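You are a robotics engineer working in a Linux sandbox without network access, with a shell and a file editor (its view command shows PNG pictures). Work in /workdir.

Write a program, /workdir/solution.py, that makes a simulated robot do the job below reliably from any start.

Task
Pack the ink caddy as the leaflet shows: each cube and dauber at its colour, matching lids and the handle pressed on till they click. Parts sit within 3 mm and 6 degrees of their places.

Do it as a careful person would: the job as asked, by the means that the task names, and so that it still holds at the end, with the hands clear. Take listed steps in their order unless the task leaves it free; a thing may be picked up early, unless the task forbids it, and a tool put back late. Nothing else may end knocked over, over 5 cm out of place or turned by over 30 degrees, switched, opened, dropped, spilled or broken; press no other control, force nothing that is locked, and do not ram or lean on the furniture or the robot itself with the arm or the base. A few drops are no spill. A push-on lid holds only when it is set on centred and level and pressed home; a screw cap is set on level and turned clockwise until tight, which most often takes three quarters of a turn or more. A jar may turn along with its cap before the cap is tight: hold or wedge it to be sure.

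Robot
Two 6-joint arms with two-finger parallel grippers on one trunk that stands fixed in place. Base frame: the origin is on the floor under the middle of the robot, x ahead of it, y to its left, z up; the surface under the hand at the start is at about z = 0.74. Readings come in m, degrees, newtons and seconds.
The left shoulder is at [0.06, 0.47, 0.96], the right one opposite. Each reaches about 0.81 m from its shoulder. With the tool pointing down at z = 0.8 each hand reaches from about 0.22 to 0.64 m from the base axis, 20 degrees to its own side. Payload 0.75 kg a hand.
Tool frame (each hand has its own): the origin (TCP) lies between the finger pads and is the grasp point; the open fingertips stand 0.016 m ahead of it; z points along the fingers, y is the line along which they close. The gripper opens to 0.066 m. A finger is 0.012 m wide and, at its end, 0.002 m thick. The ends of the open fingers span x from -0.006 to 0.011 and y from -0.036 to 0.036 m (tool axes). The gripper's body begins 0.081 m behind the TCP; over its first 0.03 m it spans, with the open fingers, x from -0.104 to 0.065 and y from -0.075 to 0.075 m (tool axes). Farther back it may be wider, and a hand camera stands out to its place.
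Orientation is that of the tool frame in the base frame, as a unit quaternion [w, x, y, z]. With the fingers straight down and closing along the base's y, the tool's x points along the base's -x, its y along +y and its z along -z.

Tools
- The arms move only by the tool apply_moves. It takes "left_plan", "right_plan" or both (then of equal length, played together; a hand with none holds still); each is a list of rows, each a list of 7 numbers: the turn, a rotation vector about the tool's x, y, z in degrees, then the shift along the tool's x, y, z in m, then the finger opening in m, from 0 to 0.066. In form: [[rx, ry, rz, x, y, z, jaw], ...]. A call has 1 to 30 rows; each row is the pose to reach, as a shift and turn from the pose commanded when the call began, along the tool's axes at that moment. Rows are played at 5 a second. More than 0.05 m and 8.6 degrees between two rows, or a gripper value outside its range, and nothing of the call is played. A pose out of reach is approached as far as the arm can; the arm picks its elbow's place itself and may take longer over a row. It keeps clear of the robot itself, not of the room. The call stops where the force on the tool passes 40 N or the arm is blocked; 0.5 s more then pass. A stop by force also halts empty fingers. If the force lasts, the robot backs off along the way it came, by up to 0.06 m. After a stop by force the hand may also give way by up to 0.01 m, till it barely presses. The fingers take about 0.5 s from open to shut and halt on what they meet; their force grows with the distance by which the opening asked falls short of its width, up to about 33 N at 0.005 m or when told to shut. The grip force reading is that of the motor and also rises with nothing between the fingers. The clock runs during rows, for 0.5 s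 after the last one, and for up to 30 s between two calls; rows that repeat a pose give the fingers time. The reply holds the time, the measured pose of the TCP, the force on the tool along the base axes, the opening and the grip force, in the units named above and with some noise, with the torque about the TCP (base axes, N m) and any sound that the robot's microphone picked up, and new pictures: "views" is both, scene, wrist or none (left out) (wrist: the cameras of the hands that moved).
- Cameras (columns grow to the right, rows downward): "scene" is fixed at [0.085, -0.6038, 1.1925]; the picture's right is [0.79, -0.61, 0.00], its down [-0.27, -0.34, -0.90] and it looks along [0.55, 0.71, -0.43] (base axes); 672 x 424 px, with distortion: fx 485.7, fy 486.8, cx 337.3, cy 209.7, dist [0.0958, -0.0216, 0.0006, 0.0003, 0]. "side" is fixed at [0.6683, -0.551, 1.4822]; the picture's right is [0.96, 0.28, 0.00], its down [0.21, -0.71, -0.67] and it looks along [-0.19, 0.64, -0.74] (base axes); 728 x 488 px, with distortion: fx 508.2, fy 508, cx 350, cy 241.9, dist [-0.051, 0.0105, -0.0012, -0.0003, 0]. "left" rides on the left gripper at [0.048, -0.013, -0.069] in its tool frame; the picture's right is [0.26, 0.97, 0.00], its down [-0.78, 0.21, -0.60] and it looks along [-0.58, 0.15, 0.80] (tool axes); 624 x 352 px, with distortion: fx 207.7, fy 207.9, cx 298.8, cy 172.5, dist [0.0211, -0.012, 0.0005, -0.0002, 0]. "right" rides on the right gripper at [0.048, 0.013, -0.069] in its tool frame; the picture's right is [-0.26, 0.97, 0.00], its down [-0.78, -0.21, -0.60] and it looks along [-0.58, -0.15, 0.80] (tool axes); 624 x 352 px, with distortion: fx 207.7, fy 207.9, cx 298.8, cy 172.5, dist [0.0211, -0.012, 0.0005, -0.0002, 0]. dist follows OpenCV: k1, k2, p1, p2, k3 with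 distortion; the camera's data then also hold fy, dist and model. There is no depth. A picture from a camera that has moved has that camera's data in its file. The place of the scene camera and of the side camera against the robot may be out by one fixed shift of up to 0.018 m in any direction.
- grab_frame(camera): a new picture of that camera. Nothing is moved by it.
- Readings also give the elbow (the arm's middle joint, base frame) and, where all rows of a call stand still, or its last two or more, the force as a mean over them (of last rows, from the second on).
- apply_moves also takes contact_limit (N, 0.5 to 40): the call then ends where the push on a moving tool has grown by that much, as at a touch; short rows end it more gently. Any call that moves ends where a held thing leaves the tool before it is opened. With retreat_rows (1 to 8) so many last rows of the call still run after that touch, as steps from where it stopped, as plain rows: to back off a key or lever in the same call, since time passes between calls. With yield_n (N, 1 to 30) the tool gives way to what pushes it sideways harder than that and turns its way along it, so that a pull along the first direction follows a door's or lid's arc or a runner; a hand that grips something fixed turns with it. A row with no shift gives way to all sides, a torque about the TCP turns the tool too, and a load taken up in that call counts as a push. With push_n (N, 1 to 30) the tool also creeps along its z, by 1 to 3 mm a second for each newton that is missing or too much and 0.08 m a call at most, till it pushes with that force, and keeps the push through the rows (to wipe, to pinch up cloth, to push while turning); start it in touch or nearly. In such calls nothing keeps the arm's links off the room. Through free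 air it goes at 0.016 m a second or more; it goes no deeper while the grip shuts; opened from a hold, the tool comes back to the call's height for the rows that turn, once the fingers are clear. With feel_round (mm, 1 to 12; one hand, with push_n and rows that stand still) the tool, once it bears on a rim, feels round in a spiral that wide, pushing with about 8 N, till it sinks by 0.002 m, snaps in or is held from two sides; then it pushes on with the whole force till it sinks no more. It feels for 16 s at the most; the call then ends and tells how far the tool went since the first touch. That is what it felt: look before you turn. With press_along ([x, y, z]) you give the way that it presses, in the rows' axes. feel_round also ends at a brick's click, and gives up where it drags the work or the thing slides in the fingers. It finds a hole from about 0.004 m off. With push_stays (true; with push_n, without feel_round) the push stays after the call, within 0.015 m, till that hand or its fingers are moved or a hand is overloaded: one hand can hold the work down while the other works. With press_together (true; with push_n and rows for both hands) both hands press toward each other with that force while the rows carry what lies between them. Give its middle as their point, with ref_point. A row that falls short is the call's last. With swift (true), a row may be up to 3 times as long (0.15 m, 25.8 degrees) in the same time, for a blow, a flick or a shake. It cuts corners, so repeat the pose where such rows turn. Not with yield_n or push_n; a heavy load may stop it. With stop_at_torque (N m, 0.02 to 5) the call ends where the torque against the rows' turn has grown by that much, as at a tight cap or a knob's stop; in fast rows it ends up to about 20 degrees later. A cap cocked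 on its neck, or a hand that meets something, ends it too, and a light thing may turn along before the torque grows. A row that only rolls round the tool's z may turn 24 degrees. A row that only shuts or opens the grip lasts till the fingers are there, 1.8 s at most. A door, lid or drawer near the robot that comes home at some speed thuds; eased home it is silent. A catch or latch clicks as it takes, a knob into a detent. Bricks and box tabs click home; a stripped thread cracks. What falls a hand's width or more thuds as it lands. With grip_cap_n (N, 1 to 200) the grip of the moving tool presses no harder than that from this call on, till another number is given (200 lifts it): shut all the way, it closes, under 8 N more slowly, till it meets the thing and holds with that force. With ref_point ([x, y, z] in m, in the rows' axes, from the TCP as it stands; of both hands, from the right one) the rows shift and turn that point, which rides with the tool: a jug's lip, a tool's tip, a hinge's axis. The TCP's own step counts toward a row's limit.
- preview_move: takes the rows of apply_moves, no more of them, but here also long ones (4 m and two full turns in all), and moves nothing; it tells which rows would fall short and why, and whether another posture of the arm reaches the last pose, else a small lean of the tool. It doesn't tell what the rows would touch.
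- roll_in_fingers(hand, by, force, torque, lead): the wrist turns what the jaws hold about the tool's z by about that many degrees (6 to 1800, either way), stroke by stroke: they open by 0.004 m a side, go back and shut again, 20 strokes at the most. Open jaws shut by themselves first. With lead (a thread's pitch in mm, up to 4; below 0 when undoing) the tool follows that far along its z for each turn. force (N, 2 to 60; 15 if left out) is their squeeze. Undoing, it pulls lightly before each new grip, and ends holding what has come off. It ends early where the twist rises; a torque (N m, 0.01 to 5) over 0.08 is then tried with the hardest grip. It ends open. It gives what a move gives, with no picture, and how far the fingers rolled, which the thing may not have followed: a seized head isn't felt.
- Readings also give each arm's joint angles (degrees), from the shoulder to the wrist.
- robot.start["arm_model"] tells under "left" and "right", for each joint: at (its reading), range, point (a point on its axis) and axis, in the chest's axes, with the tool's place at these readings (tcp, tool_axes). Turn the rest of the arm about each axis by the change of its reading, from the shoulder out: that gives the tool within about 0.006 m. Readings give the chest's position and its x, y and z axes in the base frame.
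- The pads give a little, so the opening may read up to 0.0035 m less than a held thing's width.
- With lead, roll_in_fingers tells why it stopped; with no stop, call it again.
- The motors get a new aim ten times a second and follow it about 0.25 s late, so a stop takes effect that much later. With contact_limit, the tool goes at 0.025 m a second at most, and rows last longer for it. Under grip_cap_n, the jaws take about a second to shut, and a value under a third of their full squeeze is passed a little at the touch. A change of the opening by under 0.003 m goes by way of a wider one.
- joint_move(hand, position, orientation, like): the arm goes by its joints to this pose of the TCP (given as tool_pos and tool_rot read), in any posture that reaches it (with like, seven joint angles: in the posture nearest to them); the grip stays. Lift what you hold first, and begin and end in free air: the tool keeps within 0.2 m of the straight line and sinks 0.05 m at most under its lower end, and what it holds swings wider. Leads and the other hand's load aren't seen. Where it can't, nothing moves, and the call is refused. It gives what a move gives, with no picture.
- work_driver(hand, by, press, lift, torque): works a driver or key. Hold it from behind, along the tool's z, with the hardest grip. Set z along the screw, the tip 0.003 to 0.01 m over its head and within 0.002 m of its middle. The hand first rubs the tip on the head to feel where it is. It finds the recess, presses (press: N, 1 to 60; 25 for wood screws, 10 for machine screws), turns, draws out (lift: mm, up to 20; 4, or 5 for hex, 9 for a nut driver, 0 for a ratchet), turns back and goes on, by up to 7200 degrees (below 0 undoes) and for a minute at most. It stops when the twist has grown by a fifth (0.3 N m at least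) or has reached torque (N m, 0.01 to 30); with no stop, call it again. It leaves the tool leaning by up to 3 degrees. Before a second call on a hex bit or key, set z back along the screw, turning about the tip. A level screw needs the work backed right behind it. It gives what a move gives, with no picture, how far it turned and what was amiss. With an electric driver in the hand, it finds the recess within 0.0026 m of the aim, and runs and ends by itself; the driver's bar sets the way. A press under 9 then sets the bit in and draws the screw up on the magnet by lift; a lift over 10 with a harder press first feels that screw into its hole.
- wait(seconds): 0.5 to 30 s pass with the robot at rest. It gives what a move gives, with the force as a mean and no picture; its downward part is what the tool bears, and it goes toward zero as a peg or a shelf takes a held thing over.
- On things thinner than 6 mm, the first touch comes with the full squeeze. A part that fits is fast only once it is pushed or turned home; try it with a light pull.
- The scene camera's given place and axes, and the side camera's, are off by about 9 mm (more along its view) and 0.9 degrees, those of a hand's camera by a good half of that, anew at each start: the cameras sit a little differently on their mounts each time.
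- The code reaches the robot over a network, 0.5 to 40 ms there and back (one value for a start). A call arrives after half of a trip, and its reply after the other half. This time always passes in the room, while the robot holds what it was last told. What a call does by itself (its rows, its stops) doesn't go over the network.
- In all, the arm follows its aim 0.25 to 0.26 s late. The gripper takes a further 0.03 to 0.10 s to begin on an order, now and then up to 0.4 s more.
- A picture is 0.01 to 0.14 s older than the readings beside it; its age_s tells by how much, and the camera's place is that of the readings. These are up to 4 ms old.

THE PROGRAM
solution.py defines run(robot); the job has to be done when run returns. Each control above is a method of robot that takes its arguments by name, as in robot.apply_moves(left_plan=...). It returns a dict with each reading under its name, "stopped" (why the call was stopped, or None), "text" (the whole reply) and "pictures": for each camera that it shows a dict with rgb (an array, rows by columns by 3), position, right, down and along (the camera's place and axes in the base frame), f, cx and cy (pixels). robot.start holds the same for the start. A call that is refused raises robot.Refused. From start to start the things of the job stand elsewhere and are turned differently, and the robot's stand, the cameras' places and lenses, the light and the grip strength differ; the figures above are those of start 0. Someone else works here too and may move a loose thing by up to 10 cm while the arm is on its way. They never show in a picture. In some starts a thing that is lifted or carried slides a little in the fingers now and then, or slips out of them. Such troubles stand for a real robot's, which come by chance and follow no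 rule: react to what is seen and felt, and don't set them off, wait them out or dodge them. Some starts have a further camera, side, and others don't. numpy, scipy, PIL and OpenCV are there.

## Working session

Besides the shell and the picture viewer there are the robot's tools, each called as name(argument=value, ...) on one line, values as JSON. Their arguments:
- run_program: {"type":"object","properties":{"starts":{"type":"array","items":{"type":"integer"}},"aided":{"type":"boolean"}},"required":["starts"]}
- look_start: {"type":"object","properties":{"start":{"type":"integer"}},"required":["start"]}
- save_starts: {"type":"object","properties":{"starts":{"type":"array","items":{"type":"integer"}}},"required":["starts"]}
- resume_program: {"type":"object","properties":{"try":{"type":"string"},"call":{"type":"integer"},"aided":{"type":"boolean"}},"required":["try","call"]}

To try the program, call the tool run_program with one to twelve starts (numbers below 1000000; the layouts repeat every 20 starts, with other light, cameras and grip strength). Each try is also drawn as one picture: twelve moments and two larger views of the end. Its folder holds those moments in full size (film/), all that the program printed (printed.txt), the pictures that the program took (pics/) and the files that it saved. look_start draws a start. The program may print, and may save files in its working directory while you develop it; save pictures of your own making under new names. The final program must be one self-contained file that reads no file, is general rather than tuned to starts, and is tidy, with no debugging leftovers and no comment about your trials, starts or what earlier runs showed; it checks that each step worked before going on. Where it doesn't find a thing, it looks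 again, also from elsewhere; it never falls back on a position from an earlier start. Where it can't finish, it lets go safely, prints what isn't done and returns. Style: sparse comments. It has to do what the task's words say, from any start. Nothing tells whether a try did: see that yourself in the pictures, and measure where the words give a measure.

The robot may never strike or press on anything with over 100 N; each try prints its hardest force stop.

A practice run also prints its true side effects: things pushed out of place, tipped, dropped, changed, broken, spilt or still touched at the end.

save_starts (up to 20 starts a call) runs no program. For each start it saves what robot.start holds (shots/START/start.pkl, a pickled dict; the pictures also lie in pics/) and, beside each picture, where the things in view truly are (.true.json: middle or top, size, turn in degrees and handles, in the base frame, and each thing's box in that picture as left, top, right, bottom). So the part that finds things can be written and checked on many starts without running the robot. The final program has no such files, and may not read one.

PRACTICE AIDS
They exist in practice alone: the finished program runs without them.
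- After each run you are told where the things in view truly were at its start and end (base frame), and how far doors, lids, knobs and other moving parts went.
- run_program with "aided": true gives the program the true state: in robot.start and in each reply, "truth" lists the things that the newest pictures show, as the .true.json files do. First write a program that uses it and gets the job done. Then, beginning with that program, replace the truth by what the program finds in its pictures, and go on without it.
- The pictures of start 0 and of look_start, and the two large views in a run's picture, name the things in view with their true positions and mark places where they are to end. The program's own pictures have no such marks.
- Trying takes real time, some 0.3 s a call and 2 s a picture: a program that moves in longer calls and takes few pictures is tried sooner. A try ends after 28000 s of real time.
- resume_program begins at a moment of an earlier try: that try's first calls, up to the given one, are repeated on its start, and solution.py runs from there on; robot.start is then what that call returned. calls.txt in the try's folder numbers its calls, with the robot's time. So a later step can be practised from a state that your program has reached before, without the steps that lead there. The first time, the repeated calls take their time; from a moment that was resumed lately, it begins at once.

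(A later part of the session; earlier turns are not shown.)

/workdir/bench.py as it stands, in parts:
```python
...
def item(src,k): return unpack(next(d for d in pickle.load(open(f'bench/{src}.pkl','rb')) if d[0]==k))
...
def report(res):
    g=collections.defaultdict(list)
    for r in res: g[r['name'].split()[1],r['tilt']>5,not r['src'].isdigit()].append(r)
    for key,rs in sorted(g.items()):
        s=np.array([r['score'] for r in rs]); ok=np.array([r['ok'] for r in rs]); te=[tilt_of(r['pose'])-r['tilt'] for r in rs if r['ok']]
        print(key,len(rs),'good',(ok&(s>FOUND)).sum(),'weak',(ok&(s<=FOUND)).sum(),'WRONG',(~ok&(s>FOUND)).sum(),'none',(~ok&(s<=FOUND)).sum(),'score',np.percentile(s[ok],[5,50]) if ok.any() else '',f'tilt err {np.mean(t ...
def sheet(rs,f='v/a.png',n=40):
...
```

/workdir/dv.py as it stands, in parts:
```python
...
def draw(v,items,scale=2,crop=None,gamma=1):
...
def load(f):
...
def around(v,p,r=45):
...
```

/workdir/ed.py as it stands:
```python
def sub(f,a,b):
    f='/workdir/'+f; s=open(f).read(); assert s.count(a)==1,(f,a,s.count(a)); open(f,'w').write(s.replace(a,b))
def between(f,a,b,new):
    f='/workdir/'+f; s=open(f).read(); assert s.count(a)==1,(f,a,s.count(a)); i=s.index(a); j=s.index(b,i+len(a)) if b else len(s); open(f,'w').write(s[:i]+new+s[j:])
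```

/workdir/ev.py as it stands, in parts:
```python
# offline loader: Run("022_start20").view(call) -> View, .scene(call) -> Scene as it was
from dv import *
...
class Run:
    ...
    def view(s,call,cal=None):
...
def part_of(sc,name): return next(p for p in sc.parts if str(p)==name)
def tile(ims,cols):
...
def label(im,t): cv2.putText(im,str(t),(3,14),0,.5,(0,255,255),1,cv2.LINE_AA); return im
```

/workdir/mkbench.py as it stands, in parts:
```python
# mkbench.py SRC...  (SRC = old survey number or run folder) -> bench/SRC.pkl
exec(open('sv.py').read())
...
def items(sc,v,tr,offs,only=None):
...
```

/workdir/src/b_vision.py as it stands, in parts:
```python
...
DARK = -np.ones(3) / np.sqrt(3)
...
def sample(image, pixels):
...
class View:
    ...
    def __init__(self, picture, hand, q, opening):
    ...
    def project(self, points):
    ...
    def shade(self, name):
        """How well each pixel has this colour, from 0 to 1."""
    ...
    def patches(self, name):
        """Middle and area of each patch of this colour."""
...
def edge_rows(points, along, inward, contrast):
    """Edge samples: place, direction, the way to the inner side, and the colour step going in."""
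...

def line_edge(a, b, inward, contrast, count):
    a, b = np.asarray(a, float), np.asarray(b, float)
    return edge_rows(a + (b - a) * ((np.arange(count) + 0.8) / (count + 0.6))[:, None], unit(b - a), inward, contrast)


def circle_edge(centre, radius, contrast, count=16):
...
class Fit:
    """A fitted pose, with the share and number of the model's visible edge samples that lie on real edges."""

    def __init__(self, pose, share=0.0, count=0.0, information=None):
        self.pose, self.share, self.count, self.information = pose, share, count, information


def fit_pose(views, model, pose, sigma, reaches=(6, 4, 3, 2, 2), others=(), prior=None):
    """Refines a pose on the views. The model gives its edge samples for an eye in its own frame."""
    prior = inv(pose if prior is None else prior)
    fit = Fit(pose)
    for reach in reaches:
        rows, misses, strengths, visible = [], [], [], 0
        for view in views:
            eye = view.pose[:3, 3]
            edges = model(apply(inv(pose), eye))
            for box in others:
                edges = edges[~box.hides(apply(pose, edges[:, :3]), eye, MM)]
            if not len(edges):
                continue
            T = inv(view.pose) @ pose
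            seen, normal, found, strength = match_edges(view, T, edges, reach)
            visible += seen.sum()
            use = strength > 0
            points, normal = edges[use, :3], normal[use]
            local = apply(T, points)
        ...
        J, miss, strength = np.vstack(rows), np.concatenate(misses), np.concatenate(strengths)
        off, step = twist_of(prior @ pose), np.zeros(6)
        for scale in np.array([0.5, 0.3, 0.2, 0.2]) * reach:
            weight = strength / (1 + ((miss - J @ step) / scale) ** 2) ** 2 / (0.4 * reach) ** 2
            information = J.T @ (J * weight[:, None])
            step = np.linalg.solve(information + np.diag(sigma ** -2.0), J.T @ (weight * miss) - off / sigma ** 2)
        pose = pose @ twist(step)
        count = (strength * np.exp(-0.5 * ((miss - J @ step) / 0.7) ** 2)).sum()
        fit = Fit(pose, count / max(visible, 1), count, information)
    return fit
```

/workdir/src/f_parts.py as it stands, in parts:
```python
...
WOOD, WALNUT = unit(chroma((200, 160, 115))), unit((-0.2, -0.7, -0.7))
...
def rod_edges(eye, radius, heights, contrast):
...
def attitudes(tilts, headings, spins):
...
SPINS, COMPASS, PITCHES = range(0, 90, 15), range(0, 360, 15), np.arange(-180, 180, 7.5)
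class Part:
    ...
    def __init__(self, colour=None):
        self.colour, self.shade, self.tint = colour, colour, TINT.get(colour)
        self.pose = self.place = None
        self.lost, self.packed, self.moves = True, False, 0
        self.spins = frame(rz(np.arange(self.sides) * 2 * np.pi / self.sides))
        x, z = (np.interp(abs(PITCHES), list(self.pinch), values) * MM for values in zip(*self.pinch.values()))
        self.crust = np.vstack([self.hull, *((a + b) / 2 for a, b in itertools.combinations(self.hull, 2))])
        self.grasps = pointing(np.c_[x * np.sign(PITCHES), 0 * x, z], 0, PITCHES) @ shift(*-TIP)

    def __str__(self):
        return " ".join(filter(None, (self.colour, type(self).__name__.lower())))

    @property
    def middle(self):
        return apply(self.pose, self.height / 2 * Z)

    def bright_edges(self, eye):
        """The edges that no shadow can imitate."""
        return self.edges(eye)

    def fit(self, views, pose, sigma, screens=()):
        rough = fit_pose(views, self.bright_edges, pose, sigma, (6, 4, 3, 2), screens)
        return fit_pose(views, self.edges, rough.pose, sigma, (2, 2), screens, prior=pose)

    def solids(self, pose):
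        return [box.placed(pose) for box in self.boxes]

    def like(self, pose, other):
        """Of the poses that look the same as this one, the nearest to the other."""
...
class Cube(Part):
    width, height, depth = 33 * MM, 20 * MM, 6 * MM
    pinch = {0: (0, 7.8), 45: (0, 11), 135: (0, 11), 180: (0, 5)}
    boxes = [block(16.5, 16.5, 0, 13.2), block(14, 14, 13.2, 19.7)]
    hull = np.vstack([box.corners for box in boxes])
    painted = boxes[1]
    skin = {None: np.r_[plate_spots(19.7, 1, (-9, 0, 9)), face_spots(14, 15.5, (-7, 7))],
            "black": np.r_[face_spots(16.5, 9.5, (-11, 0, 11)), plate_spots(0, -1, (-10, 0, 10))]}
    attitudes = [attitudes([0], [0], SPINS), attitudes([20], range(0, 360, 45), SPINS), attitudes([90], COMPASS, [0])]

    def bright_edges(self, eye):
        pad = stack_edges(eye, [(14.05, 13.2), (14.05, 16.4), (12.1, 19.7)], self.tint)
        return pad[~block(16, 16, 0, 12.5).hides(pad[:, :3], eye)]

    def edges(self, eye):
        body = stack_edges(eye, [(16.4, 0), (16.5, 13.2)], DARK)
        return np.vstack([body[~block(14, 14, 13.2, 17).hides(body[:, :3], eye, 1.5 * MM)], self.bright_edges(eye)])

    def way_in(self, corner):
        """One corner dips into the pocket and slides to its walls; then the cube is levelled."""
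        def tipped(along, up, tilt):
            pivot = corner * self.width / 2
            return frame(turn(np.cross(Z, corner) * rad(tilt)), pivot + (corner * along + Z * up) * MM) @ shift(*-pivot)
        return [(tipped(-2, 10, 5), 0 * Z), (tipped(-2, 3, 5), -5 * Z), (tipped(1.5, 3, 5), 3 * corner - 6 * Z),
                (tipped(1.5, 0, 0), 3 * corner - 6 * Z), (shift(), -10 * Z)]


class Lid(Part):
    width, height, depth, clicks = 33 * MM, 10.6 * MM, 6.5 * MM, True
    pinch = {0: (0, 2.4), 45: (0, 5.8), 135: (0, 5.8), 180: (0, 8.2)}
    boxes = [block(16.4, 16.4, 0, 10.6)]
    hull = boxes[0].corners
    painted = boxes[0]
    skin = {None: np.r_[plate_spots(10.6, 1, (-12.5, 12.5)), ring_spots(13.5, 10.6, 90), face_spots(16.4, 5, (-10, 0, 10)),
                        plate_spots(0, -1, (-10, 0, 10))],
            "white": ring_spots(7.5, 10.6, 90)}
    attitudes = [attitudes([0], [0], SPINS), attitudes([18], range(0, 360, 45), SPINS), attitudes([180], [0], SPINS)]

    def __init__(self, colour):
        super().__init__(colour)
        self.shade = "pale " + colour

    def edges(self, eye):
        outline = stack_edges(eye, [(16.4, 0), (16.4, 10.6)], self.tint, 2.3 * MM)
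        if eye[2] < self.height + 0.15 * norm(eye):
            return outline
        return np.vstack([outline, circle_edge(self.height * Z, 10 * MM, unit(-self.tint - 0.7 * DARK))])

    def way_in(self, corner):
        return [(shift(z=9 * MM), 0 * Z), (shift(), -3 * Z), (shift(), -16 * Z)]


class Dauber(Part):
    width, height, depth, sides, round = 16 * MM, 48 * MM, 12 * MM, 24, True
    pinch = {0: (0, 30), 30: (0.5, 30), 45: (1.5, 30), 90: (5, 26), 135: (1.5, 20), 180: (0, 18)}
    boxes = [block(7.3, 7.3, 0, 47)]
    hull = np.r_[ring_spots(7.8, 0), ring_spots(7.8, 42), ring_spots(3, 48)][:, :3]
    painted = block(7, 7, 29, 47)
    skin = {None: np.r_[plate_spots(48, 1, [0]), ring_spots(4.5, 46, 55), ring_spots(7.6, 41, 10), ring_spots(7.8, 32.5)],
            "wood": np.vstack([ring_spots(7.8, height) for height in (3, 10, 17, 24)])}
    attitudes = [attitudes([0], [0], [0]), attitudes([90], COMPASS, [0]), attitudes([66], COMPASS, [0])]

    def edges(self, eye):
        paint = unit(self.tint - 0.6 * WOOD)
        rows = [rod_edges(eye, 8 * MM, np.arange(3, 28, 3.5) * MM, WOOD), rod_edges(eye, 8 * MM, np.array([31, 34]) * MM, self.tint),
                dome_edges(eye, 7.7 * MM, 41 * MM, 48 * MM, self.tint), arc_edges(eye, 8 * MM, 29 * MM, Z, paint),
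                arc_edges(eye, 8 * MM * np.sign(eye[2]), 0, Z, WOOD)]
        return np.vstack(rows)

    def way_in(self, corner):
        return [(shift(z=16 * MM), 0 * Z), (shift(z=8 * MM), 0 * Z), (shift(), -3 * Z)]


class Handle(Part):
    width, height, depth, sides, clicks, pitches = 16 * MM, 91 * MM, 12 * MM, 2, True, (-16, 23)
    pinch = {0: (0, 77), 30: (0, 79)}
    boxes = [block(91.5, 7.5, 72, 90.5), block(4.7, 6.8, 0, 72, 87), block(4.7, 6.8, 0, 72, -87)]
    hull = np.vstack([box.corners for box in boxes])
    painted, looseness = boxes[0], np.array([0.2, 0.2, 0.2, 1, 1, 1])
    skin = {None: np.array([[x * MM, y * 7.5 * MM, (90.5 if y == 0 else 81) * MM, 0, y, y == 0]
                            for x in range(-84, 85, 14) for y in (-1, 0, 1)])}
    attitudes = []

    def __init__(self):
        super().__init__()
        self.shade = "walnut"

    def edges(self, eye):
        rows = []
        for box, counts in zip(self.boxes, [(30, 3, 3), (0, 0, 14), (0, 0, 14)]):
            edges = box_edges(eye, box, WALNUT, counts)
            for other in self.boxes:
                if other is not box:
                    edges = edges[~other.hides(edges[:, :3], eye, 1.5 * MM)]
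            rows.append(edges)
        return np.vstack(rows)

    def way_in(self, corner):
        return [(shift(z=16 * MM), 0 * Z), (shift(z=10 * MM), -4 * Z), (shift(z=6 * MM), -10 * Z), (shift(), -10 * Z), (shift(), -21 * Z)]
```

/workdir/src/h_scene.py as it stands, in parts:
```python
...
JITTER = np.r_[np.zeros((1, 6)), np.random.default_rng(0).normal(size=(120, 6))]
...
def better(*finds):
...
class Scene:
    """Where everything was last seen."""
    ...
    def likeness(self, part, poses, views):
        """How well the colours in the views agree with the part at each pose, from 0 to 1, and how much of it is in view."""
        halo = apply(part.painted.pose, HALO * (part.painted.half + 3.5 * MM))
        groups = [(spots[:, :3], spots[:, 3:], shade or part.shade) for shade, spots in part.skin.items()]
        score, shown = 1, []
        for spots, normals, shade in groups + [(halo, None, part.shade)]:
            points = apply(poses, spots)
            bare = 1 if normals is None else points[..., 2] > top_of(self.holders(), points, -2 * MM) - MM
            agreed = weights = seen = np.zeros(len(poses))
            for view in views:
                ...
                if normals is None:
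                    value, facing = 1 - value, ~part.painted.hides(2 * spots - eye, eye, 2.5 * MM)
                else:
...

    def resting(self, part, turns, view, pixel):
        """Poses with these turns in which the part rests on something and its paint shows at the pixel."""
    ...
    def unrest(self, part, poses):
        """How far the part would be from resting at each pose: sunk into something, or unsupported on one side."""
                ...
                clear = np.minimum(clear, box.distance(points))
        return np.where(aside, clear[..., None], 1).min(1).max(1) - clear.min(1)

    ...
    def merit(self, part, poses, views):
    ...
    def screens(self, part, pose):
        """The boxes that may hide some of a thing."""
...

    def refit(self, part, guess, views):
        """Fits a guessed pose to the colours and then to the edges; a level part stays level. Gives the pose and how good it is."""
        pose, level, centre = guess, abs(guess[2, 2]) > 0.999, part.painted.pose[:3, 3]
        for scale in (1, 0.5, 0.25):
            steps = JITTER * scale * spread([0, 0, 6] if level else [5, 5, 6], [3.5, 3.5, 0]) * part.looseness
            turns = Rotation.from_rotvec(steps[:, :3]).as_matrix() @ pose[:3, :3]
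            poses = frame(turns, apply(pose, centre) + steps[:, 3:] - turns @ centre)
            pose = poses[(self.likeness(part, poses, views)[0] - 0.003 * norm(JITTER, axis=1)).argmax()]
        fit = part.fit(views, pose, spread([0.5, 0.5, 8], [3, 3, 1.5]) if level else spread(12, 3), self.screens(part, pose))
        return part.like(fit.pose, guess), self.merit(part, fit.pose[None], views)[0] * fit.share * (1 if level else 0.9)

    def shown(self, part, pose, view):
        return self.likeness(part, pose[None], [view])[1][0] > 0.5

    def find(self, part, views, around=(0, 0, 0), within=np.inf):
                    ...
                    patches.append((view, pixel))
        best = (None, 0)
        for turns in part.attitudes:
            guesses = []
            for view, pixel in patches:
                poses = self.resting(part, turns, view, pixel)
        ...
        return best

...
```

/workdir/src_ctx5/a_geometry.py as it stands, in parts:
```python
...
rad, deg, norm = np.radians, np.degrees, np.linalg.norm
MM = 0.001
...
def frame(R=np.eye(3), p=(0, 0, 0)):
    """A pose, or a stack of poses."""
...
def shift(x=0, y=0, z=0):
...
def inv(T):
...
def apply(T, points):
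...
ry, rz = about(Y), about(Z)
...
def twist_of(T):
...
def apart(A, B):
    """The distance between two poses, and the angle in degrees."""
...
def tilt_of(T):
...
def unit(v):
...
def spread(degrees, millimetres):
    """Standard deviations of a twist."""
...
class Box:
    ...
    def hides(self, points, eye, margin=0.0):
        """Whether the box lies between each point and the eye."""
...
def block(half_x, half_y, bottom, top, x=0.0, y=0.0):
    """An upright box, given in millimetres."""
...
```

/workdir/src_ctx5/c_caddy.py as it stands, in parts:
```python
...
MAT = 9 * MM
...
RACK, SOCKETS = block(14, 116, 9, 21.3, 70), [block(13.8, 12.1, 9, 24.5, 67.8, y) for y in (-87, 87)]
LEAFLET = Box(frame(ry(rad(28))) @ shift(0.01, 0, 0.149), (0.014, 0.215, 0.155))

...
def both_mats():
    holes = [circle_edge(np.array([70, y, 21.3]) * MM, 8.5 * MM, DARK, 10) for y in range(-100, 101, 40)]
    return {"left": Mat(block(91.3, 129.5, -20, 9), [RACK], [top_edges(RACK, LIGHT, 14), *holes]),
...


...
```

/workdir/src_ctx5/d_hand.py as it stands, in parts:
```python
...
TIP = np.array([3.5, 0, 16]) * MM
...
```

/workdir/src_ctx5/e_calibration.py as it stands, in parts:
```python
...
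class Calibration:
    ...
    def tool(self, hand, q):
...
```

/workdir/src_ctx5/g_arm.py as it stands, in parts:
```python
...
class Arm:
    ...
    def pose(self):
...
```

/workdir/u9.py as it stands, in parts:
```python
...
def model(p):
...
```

View /workdir/v/a.png

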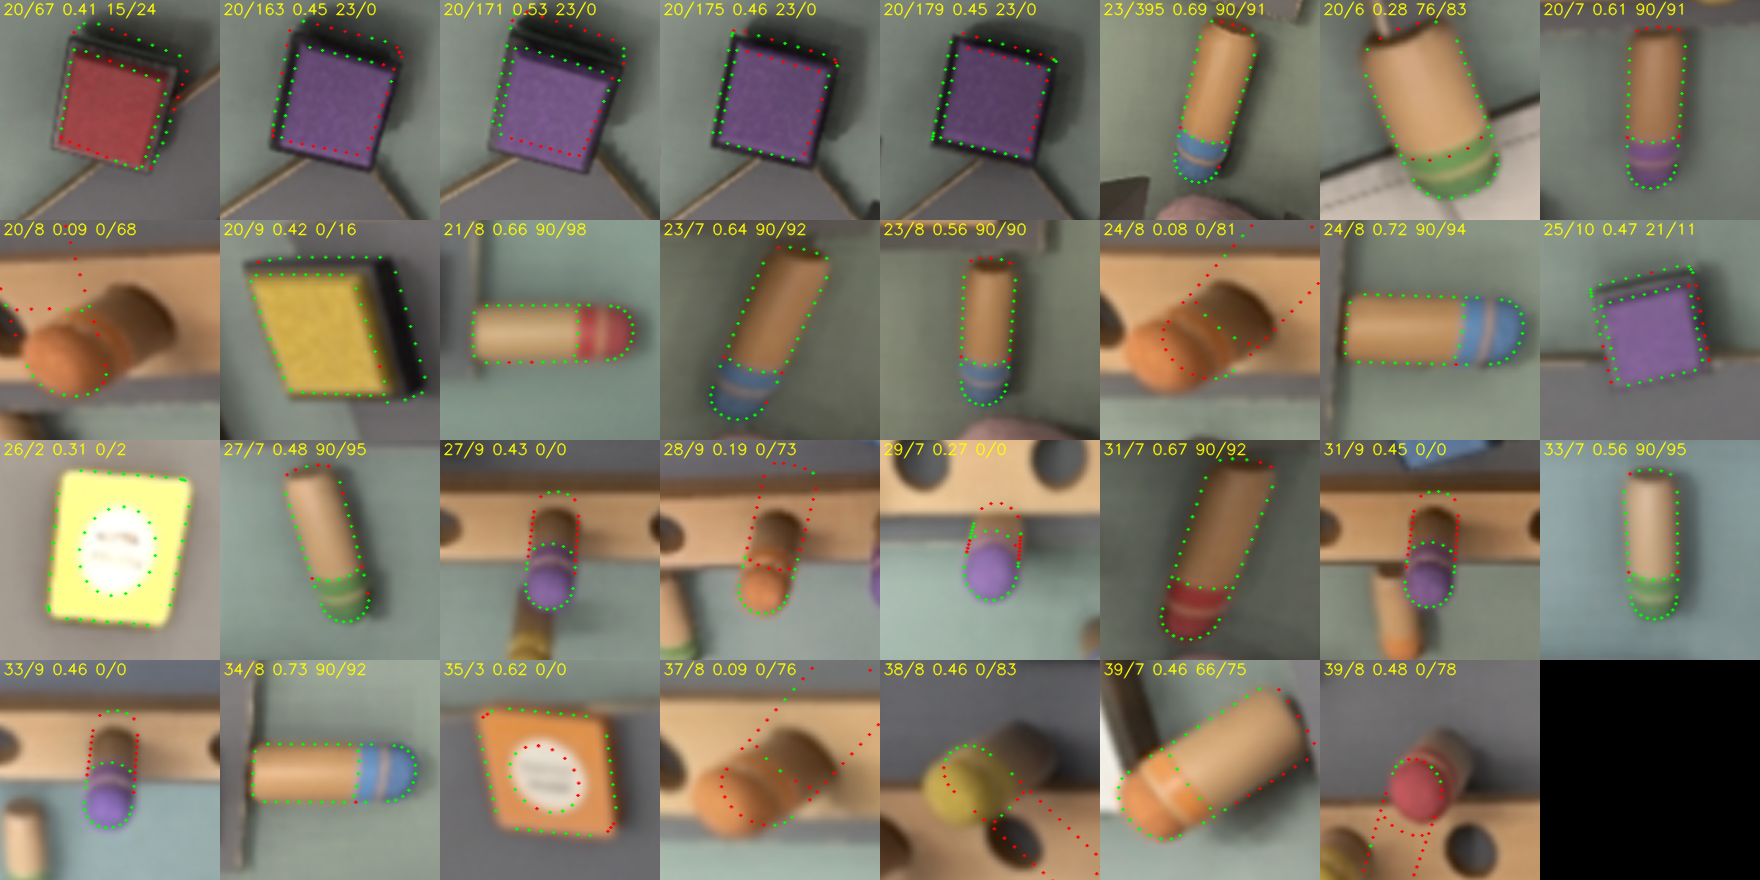

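```bash
cd /workdir; python - <<'EOF'
from ed import *
between('src/f_parts.py','        self.crust = ','        self.grasps','''        self.crust = np.vstack([box.crust(6 * MM) for box in self.boxes])
''')
sub('src/a_geometry.py','''    @property
    def corners(self):''','''    def crust(self, step):
        """Points on the surface, at most a step apart."""
        grid = np.stack(np.meshgrid(*[np.linspace(-1, 1, int(2 * half / step) + 2) for half in self.half]), -1).reshape(-1, 3)
        return apply(self.pose, grid[abs(grid).max(1) == 1] * self.half)

    @property
    def corners(self):''')
EOF
cat > x1.py <<'EOF'
from bench import *
for src,k in (('022_start20',175),('022_start20',171),('022_start20',67)):
    k,v,sc,it=item(src,k); p=part_of(sc,it[0][0]); c=it[0][1]
    pixel=min(v.patches(p.shade),key=lambda a:norm(a[0]-v.project(c[None])[0]))[0]
    for turns in (p.attitudes[0],attitudes([16,23],range(0,360,30),SPINS)):
        poses=sc.resting(p,turns,v,pixel); lk=sc.likeness(p,poses,[v])[0]; un=sc.unrest(p,poses); m=sc.merit(p,poses,[v])
        for i in np.argsort(-m)[:4]:
            level=poses[i][2,2]>.999
            f=p.fit([v],poses[i],spread([0.5, 0.5, 8], [3, 3, 1.5]) if level else spread(12, 3)); g=fit_pose([v],p.bright_edges,f.pose,spread(.01,.01),(2,))
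            print(k,f'{tilt_of(poses[i]):.0f} h{deg(np.arctan2(poses[i][1,2],poses[i][0,2])):.0f} lk {lk[i]:.2f} un {un[i]*1e3:.1f} -> {tilt_of(f.pose):.0f} h{deg(np.arctan2(f.pose[1,2],f.pose[0,2])):.0f} share {f.share:.2f} pad {g.share:.2f} lk {sc.likeness(p,f.pose[None],[v])[0][0]:.2f} un {sc.unrest(p,f.pose[None])[0]*1e3:.1f}',(apply(f.pose,.01*Z)-c)*1e3)
EOF
python x1.py
```

```text
175 0 h0 lk 0.81 un 0.0 -> 0 h-145 share 0.59 pad 0.52 lk 0.81 un 1.4 [-1.53  1.65 -6.  ]
175 0 h0 lk 0.73 un 1.3 -> 0 h-174 share 0.58 pad 0.52 lk 0.81 un 1.6 [-1.57  1.68 -5.98]
175 0 h0 lk 0.68 un 0.0 -> 0 h165 share 0.21 pad 0.17 lk 0.67 un 0.0 [-2.5   3.26 -6.26]
175 0 h0 lk 0.61 un 0.0 -> 0 h-84 share 0.19 pad 0.12 lk 0.67 un 0.0 [-1.61  1.72 -5.89]
175 23 h-150 lk 0.82 un 1.6 -> 21 h-151 share 0.58 pad 0.77 lk 0.77 un 0.9 [-0.84  3.66  1.11]
175 16 h-120 lk 0.80 un 1.7 -> 15 h-149 share 0.68 pad 0.76 lk 0.69 un 1.3 [-0.84  3.06 -0.7 ]
175 23 h-150 lk 0.76 un 0.2 -> 21 h-150 share 0.56 pad 0.77 lk 0.76 un 1.1 [-0.67  3.57  0.47]
175 23 h-150 lk 0.84 un 2.2 -> 25 h-156 share 0.61 pad 0.67 lk 0.86 un 3.0 [-0.91  3.91  1.66]
171 0 h0 lk 0.93 un 0.2 -> 0 h53 share 0.57 pad 0.52 lk 0.93 un 2.5 [-1.13  0.79 -5.83]
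171 0 h0 lk 0.82 un 1.0 -> 0 h26 share 0.24 pad 0.13 lk 0.79 un 1.4 [-0.41  0.29 -5.96]
171 0 h0 lk 0.77 un 0.4 -> 0 h-128 share 0.23 pad 0.18 lk 0.68 un 0.0 [-1.02  0.55 -5.92]
171 0 h0 lk 0.92 un 2.5 -> 0 h69 share 0.57 pad 0.51 lk 0.92 un 2.6 [-1.08  0.6  -6.09]
171 16 h-150 lk 0.90 un 0.6 -> 16 h-157 share 0.55 pad 0.56 lk 0.92 un 0.1 [-1.7   3.34  0.09]
171 16 h180 lk 0.85 un 0.1 -> 12 h169 share 0.26 pad 0.21 lk 0.81 un 1.6 [-0.68  3.65 -2.11]
171 16 h-120 lk 0.89 un 1.8 -> 12 h-102 share 0.55 pad 0.50 lk 0.94 un 3.6 [-2.85  4.25 -1.98]
171 16 h120 lk 0.85 un 1.2 -> 23 h129 share 0.80 pad 0.94 lk 0.69 un 1.8 [-1.11  0.79  0.2 ]
67 0 h0 lk 0.70 un 0.0 -> 0 h63 share 0.28 pad 0.19 lk 0.59 un 0.0 [-1.77  1.25 -6.18]
67 0 h0 lk 0.62 un 2.0 -> 0 h-119 share 0.30 pad 0.23 lk 0.59 un 2.6 [-0.49  0.55 -5.97]
67 0 h0 lk 0.70 un 2.8 -> 0 h-152 share 0.24 pad 0.19 lk 0.73 un 1.9 [-1.51  0.6  -6.08]
67 0 h0 lk 0.82 un 4.5 -> 0 h-51 share 0.61 pad 0.61 lk 0.86 un 6.4 [-0.24  0.22 -5.82]
67 23 h-120 lk 0.87 un 0.4 -> 24 h-139 share 0.54 pad 0.71 lk 0.86 un 0.8 [-0.69  2.44  1.3 ]
67 16 h-120 lk 0.84 un 1.0 -> 17 h-116 share 0.28 pad 0.13 lk 0.85 un 1.5 [-1.95  3.42 -0.47]
67 16 h-120 lk 0.82 un 0.1 -> 12 h-118 share 0.28 pad 0.23 lk 0.75 un 2.1 [-2.33  3.33 -1.5 ]
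67 16 h-120 lk 0.84 un 1.4 -> 19 h-142 share 0.74 pad 0.82 lk 0.85 un 0.1 [-0.25  1.5  -1.3 ]
```

```bash
cd /workdir; python - <<'EOF'
from ed import *
between('src/f_parts.py','    def fit(self','    def solids','''    def fit(self, views, pose, pivot, sigma, screens=()):
        """Fits the part's pose, which may shift and turn about the pivot's axes by some sigma."""
        inside = inv(pivot) @ pose

        def placed(model):
            return lambda eye: edges_at(inside, model(apply(inv(inside), eye)))
        rough = fit_pose(views, placed(self.bright_edges), pivot, 2 * sigma, (6, 4, 3, 2), screens)
        fine = fit_pose(views, placed(self.edges), rough.pose, sigma, (2, 2), screens, pivot)
        return Fit(fine.pose @ inside, np.sqrt(rough.share * fine.share), fine.count)

''')
sub('src/b_vision.py','def line_edge(','''def edges_at(T, edges):
    return edge_rows(apply(T, edges[:, :3]), edges[:, 3:6] @ T[:3, :3].T, edges[:, 6:9] @ T[:3, :3].T, edges[:, 9:])


def line_edge(''')
between('src/h_scene.py','    def refit(','    def shown','''    def refit(self, part, guess, views):
        """Fits a guessed pose to the colours and then to the edges; a level part stays level. Gives the pose and how good it is."""
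        pose, level, centre = guess, not 0.04 < abs(guess[2, 2]) < 0.999, part.painted.pose[:3, 3]
        for scale in (1, 0.4):
            steps = JITTER * scale * spread([0, 0, 6], [3.5, 3.5, 0]) * part.looseness
            turns = rz(steps[:, 2]) @ pose[:3, :3]
            poses = frame(turns, apply(pose, centre) + steps[:, 3:] - turns @ centre)
            pose = poses[(self.likeness(part, poses, views)[0] - 0.01 * norm(JITTER, axis=1)).argmax()]
        sigma = spread([0.5, 0.5, 8], [3, 3, 1.5]) if level else spread(15, [3, 3, 2.5])
        fit = part.fit(views, pose, shift(*apply(pose, centre)), sigma, self.screens(part, pose))
        merit = self.merit(part, fit.pose[None], views)[0]
        return part.like(fit.pose, guess), np.minimum(2 * merit, np.sqrt(merit)) * fit.share * (1 if level else 0.9)

''')
sub('src/h_scene.py','''        best = (None, 0)
        for turns in part.attitudes:
            guesses = []
''','''        best = (None, 0)
        for turns in part.attitudes:
            guesses = [seat for seat in self.seats(part) if turns is part.attitudes[0] and norm((seat[:3, 3] - around)[:2]) < within]
''')
sub('src/h_scene.py','''    def shown(''','''    def seats(self, part):
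        """Poses in which a holder would keep the part."""
        rack = [self.mats["left"].pose @ shift(*spot[:2], MAT) for spot in RACK_HOLES] if part.round else []
        return [self.caddy @ part.place, *rack]

    def shown(''')
sub('src/c_caddy.py','''    holes = [circle_edge(np.array([70, y, 21.3]) * MM, 8.5 * MM, DARK, 10) for y in range(-100, 101, 40)]''','''    holes = [circle_edge(spot, 8.5 * MM, DARK, 10) for spot in RACK_HOLES]''')
sub('src/c_caddy.py','''LEAFLET = ''','''RACK_HOLES = np.array([(70, y, 21.3) for y in range(-100, 101, 40)]) * MM
LEAFLET = ''')
sub('src/f_parts.py','attitudes([20], range(0, 360, 45), SPINS)','attitudes([20], range(0, 360, 30), SPINS)')
sub('src/f_parts.py','attitudes([18], range(0, 360, 45), SPINS)','attitudes([18], range(0, 360, 30), SPINS)')
sub('src/f_parts.py','''rod_edges(eye, 8 * MM, np.arange(3, 28, 3.5) * MM, WOOD), rod_edges(eye, 8 * MM,''','''rod_edges(eye, 7.7 * MM, np.arange(3, 28, 3.5) * MM, WOOD), rod_edges(eye, 7.8 * MM,''')
sub('bench.py',"""f'tilt err""","""np.mean([r['e'] for r in rs if r['ok']],0),f'tilt err""")
EOF
export OMP_NUM_THREADS=1; time python bench.py cube,lid,dauber 2 2>/dev/null
```

```text
('cube', False, False) 43 good 43 weak 0 WRONG 0 none 0 score [0.7  0.79] [ 0.4  -0.04 -1.01] tilt err 0.2+-1.0 0.58s
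('cube', False, True) 45 good 45 weak 0 WRONG 0 none 0 score [0.71 0.85] [-0.54  0.37 -0.54] tilt err 0.1+-0.3 0.57s
('cube', True, False) 17 good 17 weak 0 WRONG 0 none 0 score [0.57 0.74] [ 0.44  0.38 -1.27] tilt err -0.5+-2.2 0.51s
('cube', True, True) 8 good 7 weak 0 WRONG 1 none 0 score [0.54 0.6 ] [-0.67  1.07 -0.6 ] tilt err -1.1+-3.6 0.59s
('dauber', False, False) 79 good 66 weak 0 WRONG 12 none 1 score [0.34 0.5 ] [ 0.22 -0.05 -0.57] tilt err 0.0+-0.0 0.42s
('dauber', False, True) 10 good 10 weak 0 WRONG 0 none 0 score [0.36 0.41] [-0.62  0.82 -0.99] tilt err 0.0+-0.0 0.29s
('dauber', True, False) 25 good 24 weak 0 WRONG 1 none 0 score [0.58 0.68] [ 0.85  0.02 -0.78] tilt err 0.4+-1.3 0.36s
('dauber', True, True) 1 good 1 weak 0 WRONG 0 none 0 score [0.79 0.79] [ 0.89 -0.39 -0.9 ] tilt err 0.1+-0.0 0.29s
('lid', False, False) 23 good 20 weak 0 WRONG 3 none 0 score [0.7  0.79] [ 0.32  0.92 -0.61] tilt err 0.0+-0.0 0.60s
('lid', False, True) 4 good 4 weak 0 WRONG 0 none 0 score [0.91 0.95] [-0.59  1.85 -0.97] tilt err 0.0+-0.0 0.54s
('lid', True, False) 11 good 11 weak 0 WRONG 0 none 0 score [0.69 0.79] [ 0.1  -0.08 -1.16] tilt err 0.2+-1.2 0.53s
('lid', True, True) 2 good 2 weak 0 WRONG 0 none 0 score [0.76 0.79] [-2.23  2.15 -2.03] tilt err 2.3+-2.2 0.45s
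real	1m18.697s
user	2m16.749s
sys	0m3.182s
```

View /workdir/v/a.png

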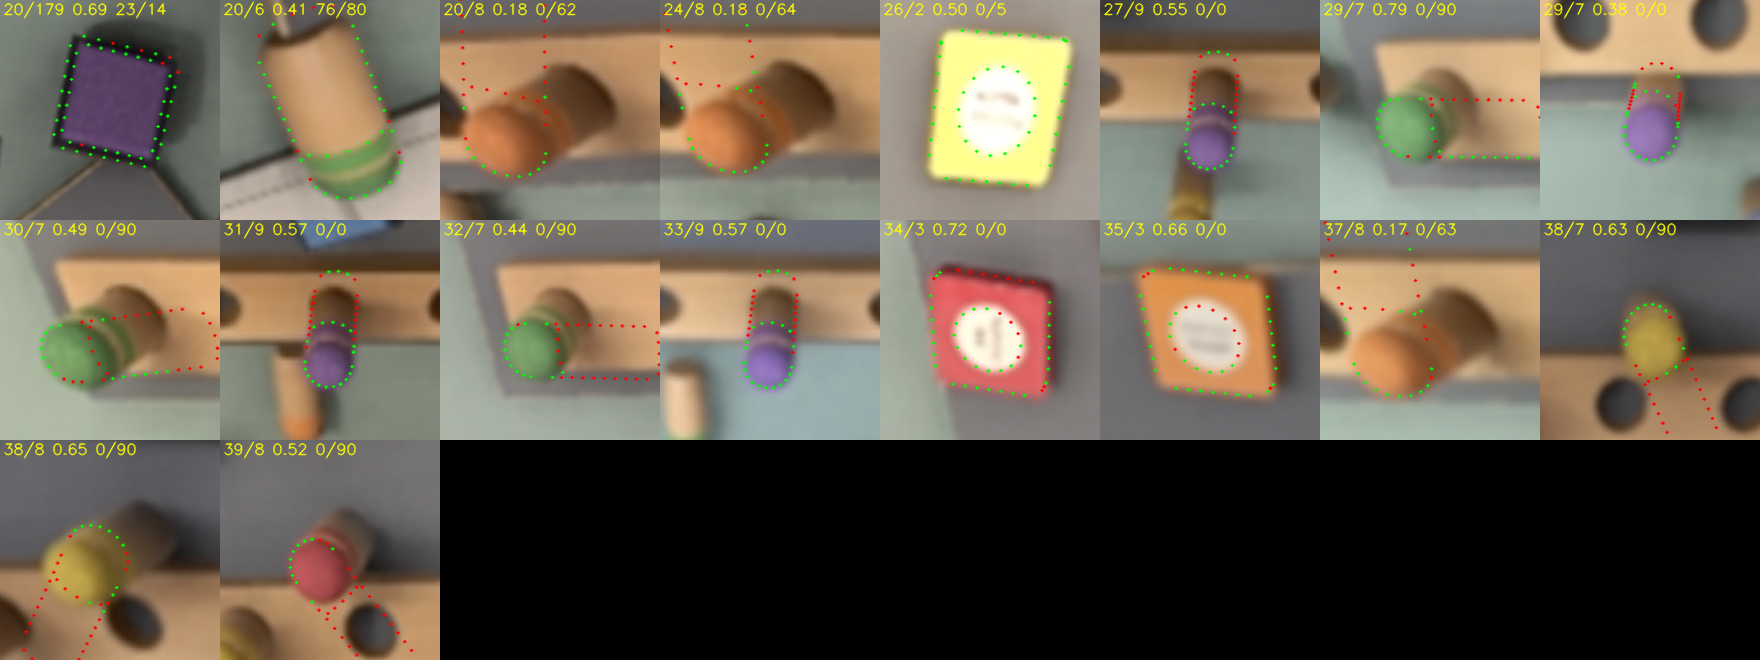

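```bash
cd /workdir; cat > x1.py <<'EOF'
from bench import *
res=pickle.load(open('v/bench.pkl','rb'))
for r in res:
    if not r['ok'] and r['tilt']==0 and tilt_of(r['pose'])<10:
        k,v,sc,it=item(r['src'],r['k']); p=part_of(sc,r['name']); print(r['src'],k,r['name'],r['e'],'stored',(p.middle-r['c'])*1e3,'unrest',sc.unrest(p,np.array([r['pose'],p.pose]))*1e3,'refit',sc.refit(p,p.pose,[v])[1],r['score'])
ims=[]
for src,k in (('20',8),('24',8),('37',8),('28',9)):
    k,v,sc,it=item(src,k); p=part_of(sc,'orange dauber'); c=next(i[1] for i in it if i[0]=='orange dauber')
    T=min(sc.seats(p),key=lambda T:norm(T[:3,3]-c)); pose,s=sc.refit(p,T,[v]); print(src,sc.likeness(p,np.array([T,pose]),[v]),s)
    a=around(v,c,40); ims.append(draw(v,[(p.edges,pose)],4,a))
    hsv=cv2.cvtColor(v.rgb/np.float32(v.white),cv2.COLOR_RGB2HSV)
    for nm,pts in (('cap',apply(pose,p.skin[None][:5,:3])),('rack',apply(sc.mats['left'].pose,RACK_HOLES[:5]+.02*Y))): print('   ',nm,sample(hsv,v.project(pts)).round(2).tolist())
    m=v.shade('orange'); v.rgb=np.dstack([m*255]*3); ims.append(draw(v,[],4,a))
cv2.imwrite('v/a.png',tile(ims,4))
EOF
python x1.py | sed 's/\([0-9]\.[0-9][0-9]\)[0-9]*/\1/g'
```

```text
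26 2 yellow lid [-1.09 -0.26  7.2 ] stored [-0.88  0.    3.12] unrest [1.25 0.01] refit 0.50 0.50
27 9 purple dauber [ 8.18 -1.   -9.56] stored [ 0.02  0.   -0.75] unrest [0.   0.01] refit 0.47 0.55
29 7 purple dauber [ 3.16 -0.31 -9.37] stored [ 3.24 -0.73 -9.35] unrest [3.05 2.97] refit 0.37 0.37
31 9 purple dauber [  7.78  -1.36 -10.04] stored [-0.44  0.   -0.54] unrest [0.   0.01] refit 0.42 0.56
33 9 purple dauber [ 7.98 -1.35 -9.86] stored [-0.42 -0.19 -0.53] unrest [0.   0.01] refit 0.44 0.57
34 3 red lid [ 3.71 -3.2  -8.64] stored [ 0.    0.18 -0.15] unrest [0.01 0.01] refit 0.71 0.72
35 3 orange lid [  3.91  -5.22 -10.13] stored [ 0.   -0.09 -0.97] unrest [0.   0.01] refit 0.64 0.65
20 (array([0.41, 0.57]), array([1., 1.])) 0.0
    cap [[21.88, 0.68, 0.64], [22.42, 0.73, 0.49], [22.42, 0.73, 0.41], [23.06, 0.74, 0.40], [22.61, 0.70, 0.41]]
    rack [[25.28, 0.56, 0.73], [29.37, 0.44, 0.80], [28.68, 0.43, 0.81], [28.05, 0.47, 0.72], [29.17, 0.46, 0.79]]
24 (array([0.46, 0.59]), array([1., 1.])) 0.0
    cap [[22.62, 0.67, 0.73], [21.59, 0.70, 0.54], [21.17, 0.75, 0.43], [21.97, 0.74, 0.40], [22.73, 0.70, 0.44]]
    rack [[26.70, 0.52, 0.75], [29.23, 0.43, 0.79], [29.67, 0.43, 0.85], [29.04, 0.46, 0.77], [27.93, 0.47, 0.67]]
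37 (array([0.44, 0.69]), array([1., 1.])) 0.0
    cap [[22.87, 0.69, 0.75], [21.21, 0.73, 0.56], [21.70, 0.74, 0.5], [23.22, 0.73, 0.46], [22.54, 0.70, 0.47]]
    rack [[27.67, 0.5, 0.89], [29.87, 0.49, 0.85], [29.70, 0.46, 0.93], [29.26, 0.50, 0.75], [29.59, 0.5, 0.91]]
28 (array([0.54, 0.55]), array([1., 1.])) 0.31
    cap [[23.71, 0.61, 0.79], [23.57, 0.56, 0.72], [22.03, 0.55, 0.68], [22.05, 0.61, 0.67], [22.97, 0.63, 0.68]]
    rack [[30.26, 0.40, 0.76], [29.73, 0.44, 0.63], [29.55, 0.44, 0.62], [30.34, 0.46, 0.66], [29.34, 0.47, 0.61]]
```

View /workdir/v/a.png

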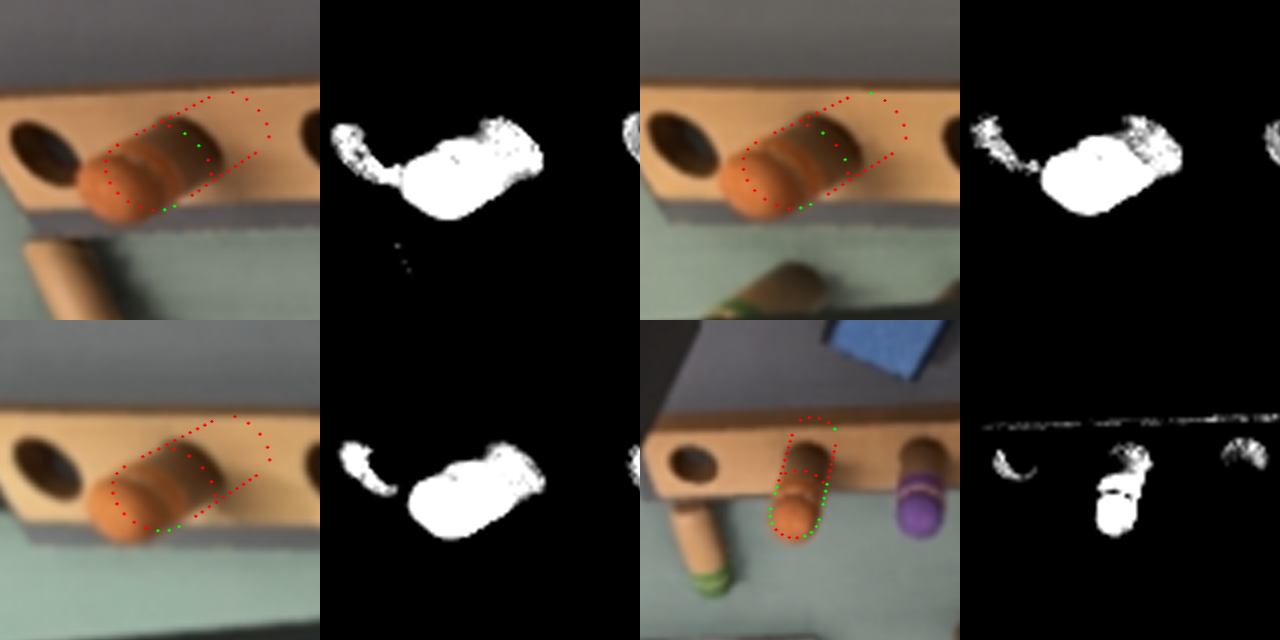

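```bash
cd /workdir; python - <<'EOF'
from ed import *
sub('src/b_vision.py','''    def __init__(self, pose, share=0.0, count=0.0, information=None):
        self.pose, self.share, self.count, self.information = pose, share, count, information''','''    def __init__(self, pose, share=0.0, count=0.0, information=None, hidden=0.0):
        self.pose, self.share, self.count, self.information, self.hidden = pose, share, count, information, hidden''')
sub('src/b_vision.py','rows, misses, strengths, visible = [], [], [], 0','rows, misses, strengths, visible, hidden = [], [], [], 0, 0')
sub('src/b_vision.py','''                edges = edges[~box.hides(apply(pose, edges[:, :3]), eye, MM)]''','''                behind = box.hides(apply(pose, edges[:, :3]), eye, MM)
                edges, hidden = edges[~behind], hidden + behind.sum()''')
sub('src/b_vision.py','Fit(pose, count / max(visible, 1), count, information)','Fit(pose, count / visible, count, information, hidden / (hidden + visible))')
sub('src/f_parts.py','np.sqrt(rough.share * fine.share), fine.count)','np.sqrt(rough.share * fine.share), fine.count, hidden=fine.hidden)')
sub('src/f_parts.py','''    painted = boxes[1]
''','''    painted = tinged = boxes[1]
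''')
sub('src/f_parts.py','''    painted = boxes[0]
''','''    painted = tinged = boxes[0]
''')
sub('src/f_parts.py','''    painted = block(7, 7, 29, 47)
''','''    painted, tinged = block(7, 7, 29, 47), boxes[0]
''')
sub('src/f_parts.py','''    painted, looseness = boxes[0], np.array([0.2, 0.2, 0.2, 1, 1, 1])
''','''    painted = tinged = boxes[0]
    looseness = np.array([0.2, 0.2, 0.2, 1, 1, 1])
''')
sub('src/f_parts.py','''    def edges(self, eye):
        paint =''','''    def __init__(self, colour):
        super().__init__(colour)
        self.tint = unit(self.tint + DARK * 3 * max(self.tint @ WOOD - 0.7, 0))

    def edges(self, eye):
        paint =''')
sub('src/h_scene.py','~part.painted.hides(2 * spots','~part.tinged.hides(2 * spots')
sub('src/h_scene.py','''        return np.where(aside, clear[..., None], 1).min(1).max(1) - clear.min(1)''','''        least = clear.min(1)
        return np.where(aside, clear[..., None], 1).min(1).max(1) - least + np.maximum(abs(least) - 2.5 * MM, 0)''')
between('src/h_scene.py','        fit = part.fit(views, pose, shift','    def seats','''        fits = [part.fit(views, start, shift(*apply(start, centre)), sigma, self.screens(part, start)) for start in (guess, pose)]
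        merits = self.merit(part, np.array([fit.pose for fit in fits]), views)
        return better(*[(part.like(fit.pose, guess), min(2 * merit, np.sqrt(merit), 1.5 * (1 - fit.hidden) ** 2) * fit.share * (1 if level else 0.9))
                        for fit, merit in zip(fits, merits)])

''')
EOF
export OMP_NUM_THREADS=1; time python bench.py cube,lid,dauber 2 2>/dev/null
```

```text
('cube', False, False) 43 good 42 weak 0 WRONG 1 none 0 score [0.7 0.8] [ 0.37  0.   -0.9 ] tilt err 0.0+-0.1 0.93s
('cube', False, True) 45 good 45 weak 0 WRONG 0 none 0 score [0.71 0.85] [-0.57  0.37 -0.46] tilt err 0.1+-0.2 0.90s
('cube', True, False) 17 good 17 weak 0 WRONG 0 none 0 score [0.57 0.74] [ 0.44  0.36 -1.29] tilt err -0.6+-2.2 0.82s
('cube', True, True) 8 good 6 weak 0 WRONG 2 none 0 score [0.56 0.64] [-0.72  0.88 -0.58] tilt err -0.3+-4.0 0.86s
('dauber', False, False) 79 good 76 weak 0 WRONG 3 none 0 score [0.27 0.43] [ 0.57  0.03 -0.48] tilt err 0.0+-0.0 0.64s
('dauber', False, True) 10 good 10 weak 0 WRONG 0 none 0 score [0.36 0.41] [-0.52  0.79 -0.91] tilt err 0.0+-0.0 0.48s
('dauber', True, False) 25 good 25 weak 0 WRONG 0 none 0 score [0.52 0.69] [ 0.9   0.05 -0.73] tilt err 0.2+-0.8 0.54s
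('dauber', True, True) 1 good 1 weak 0 WRONG 0 none 0 score [0.79 0.79] [ 0.89 -0.39 -0.9 ] tilt err 0.1+-0.0 0.55s
('lid', False, False) 23 good 23 weak 0 WRONG 0 none 0 score [0.61 0.78] [ 0.24  0.82 -0.58] tilt err 0.0+-0.0 0.92s
('lid', False, True) 4 good 4 weak 0 WRONG 0 none 0 score [0.91 0.95] [-0.6   1.85 -0.96] tilt err 0.0+-0.0 0.92s
('lid', True, False) 11 good 11 weak 0 WRONG 0 none 0 score [0.69 0.79] [ 0.1  -0.09 -1.17] tilt err 0.2+-1.2 0.74s
('lid', True, True) 2 good 2 weak 0 WRONG 0 none 0 score [0.76 0.79] [-2.28  2.08 -1.96] tilt err 2.2+-2.3 0.67s
real	1m57.731s
user	3m29.257s
sys	0m3.059s
```

View /workdir/v/a.png

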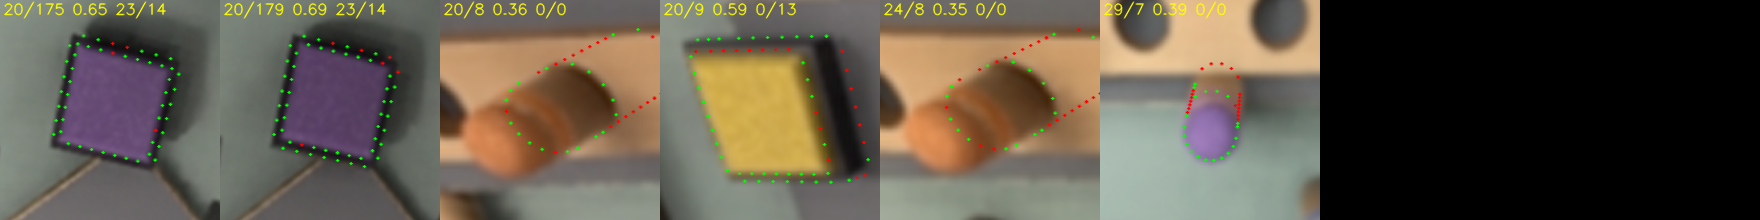

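```bash
cd /workdir; python - <<'EOF'
from ed import *
sub('src/f_parts.py','''    def solids(self, pose):''','''    def fit_held(self, view, tool, hold):
        """How the part sits between the fingertips, about which it may have turned."""
        best = Fit(hold)
        for angle in rad([0, 12, -12, 26, -26]):
            start = shift(*TIP) @ frame(ry(angle)) @ shift(*-TIP) @ hold
            fit = self.fit([view], tool @ start, tool @ shift(*TIP), spread([1.5, 6, 1.5], [2.5, 0.7, 2.5]))
            if fit.share > best.share + 0.06:
                best = Fit(inv(tool) @ fit.pose, fit.share)
        return best

    def solids(self, pose):''')
EOF
cat > x2.py <<'EOF'
from ev import *
ims=[]
for f in sys.argv[1:]:
    r=Run(f); n=0
    for c,e in r.looks.items():
        if e['by'] in('insert','put_down'):
            a=e['state']['arms'][e['hand']]
            if not a['load']: continue
            n+=1
            if f.endswith('35') and n%3: continue
            v=r.view(c); p=part_of(Scene(),a['load']); fit=p.fit_held(v,v.tool,a['hold']); d=twist_of(inv(shift(*TIP))@fit.pose@inv(a['hold'])@shift(*TIP))
            ims.append(label(draw(v,[(p.edges,v.tool@fit.pose)],1.6,around(v,apply(v.tool@fit.pose,p.height/2*Z),58),.6),f'{f[-2:]}/{c} {fit.share:.2f} {deg(d[1]):.0f} {d[3]*1e3:.0f},{d[5]*1e3:.0f}'))
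cv2.imwrite('v/a.png',tile(ims,10))
EOF
python x2.py 022_start20 022_start23 022_start35
```

```text
(no output)
```

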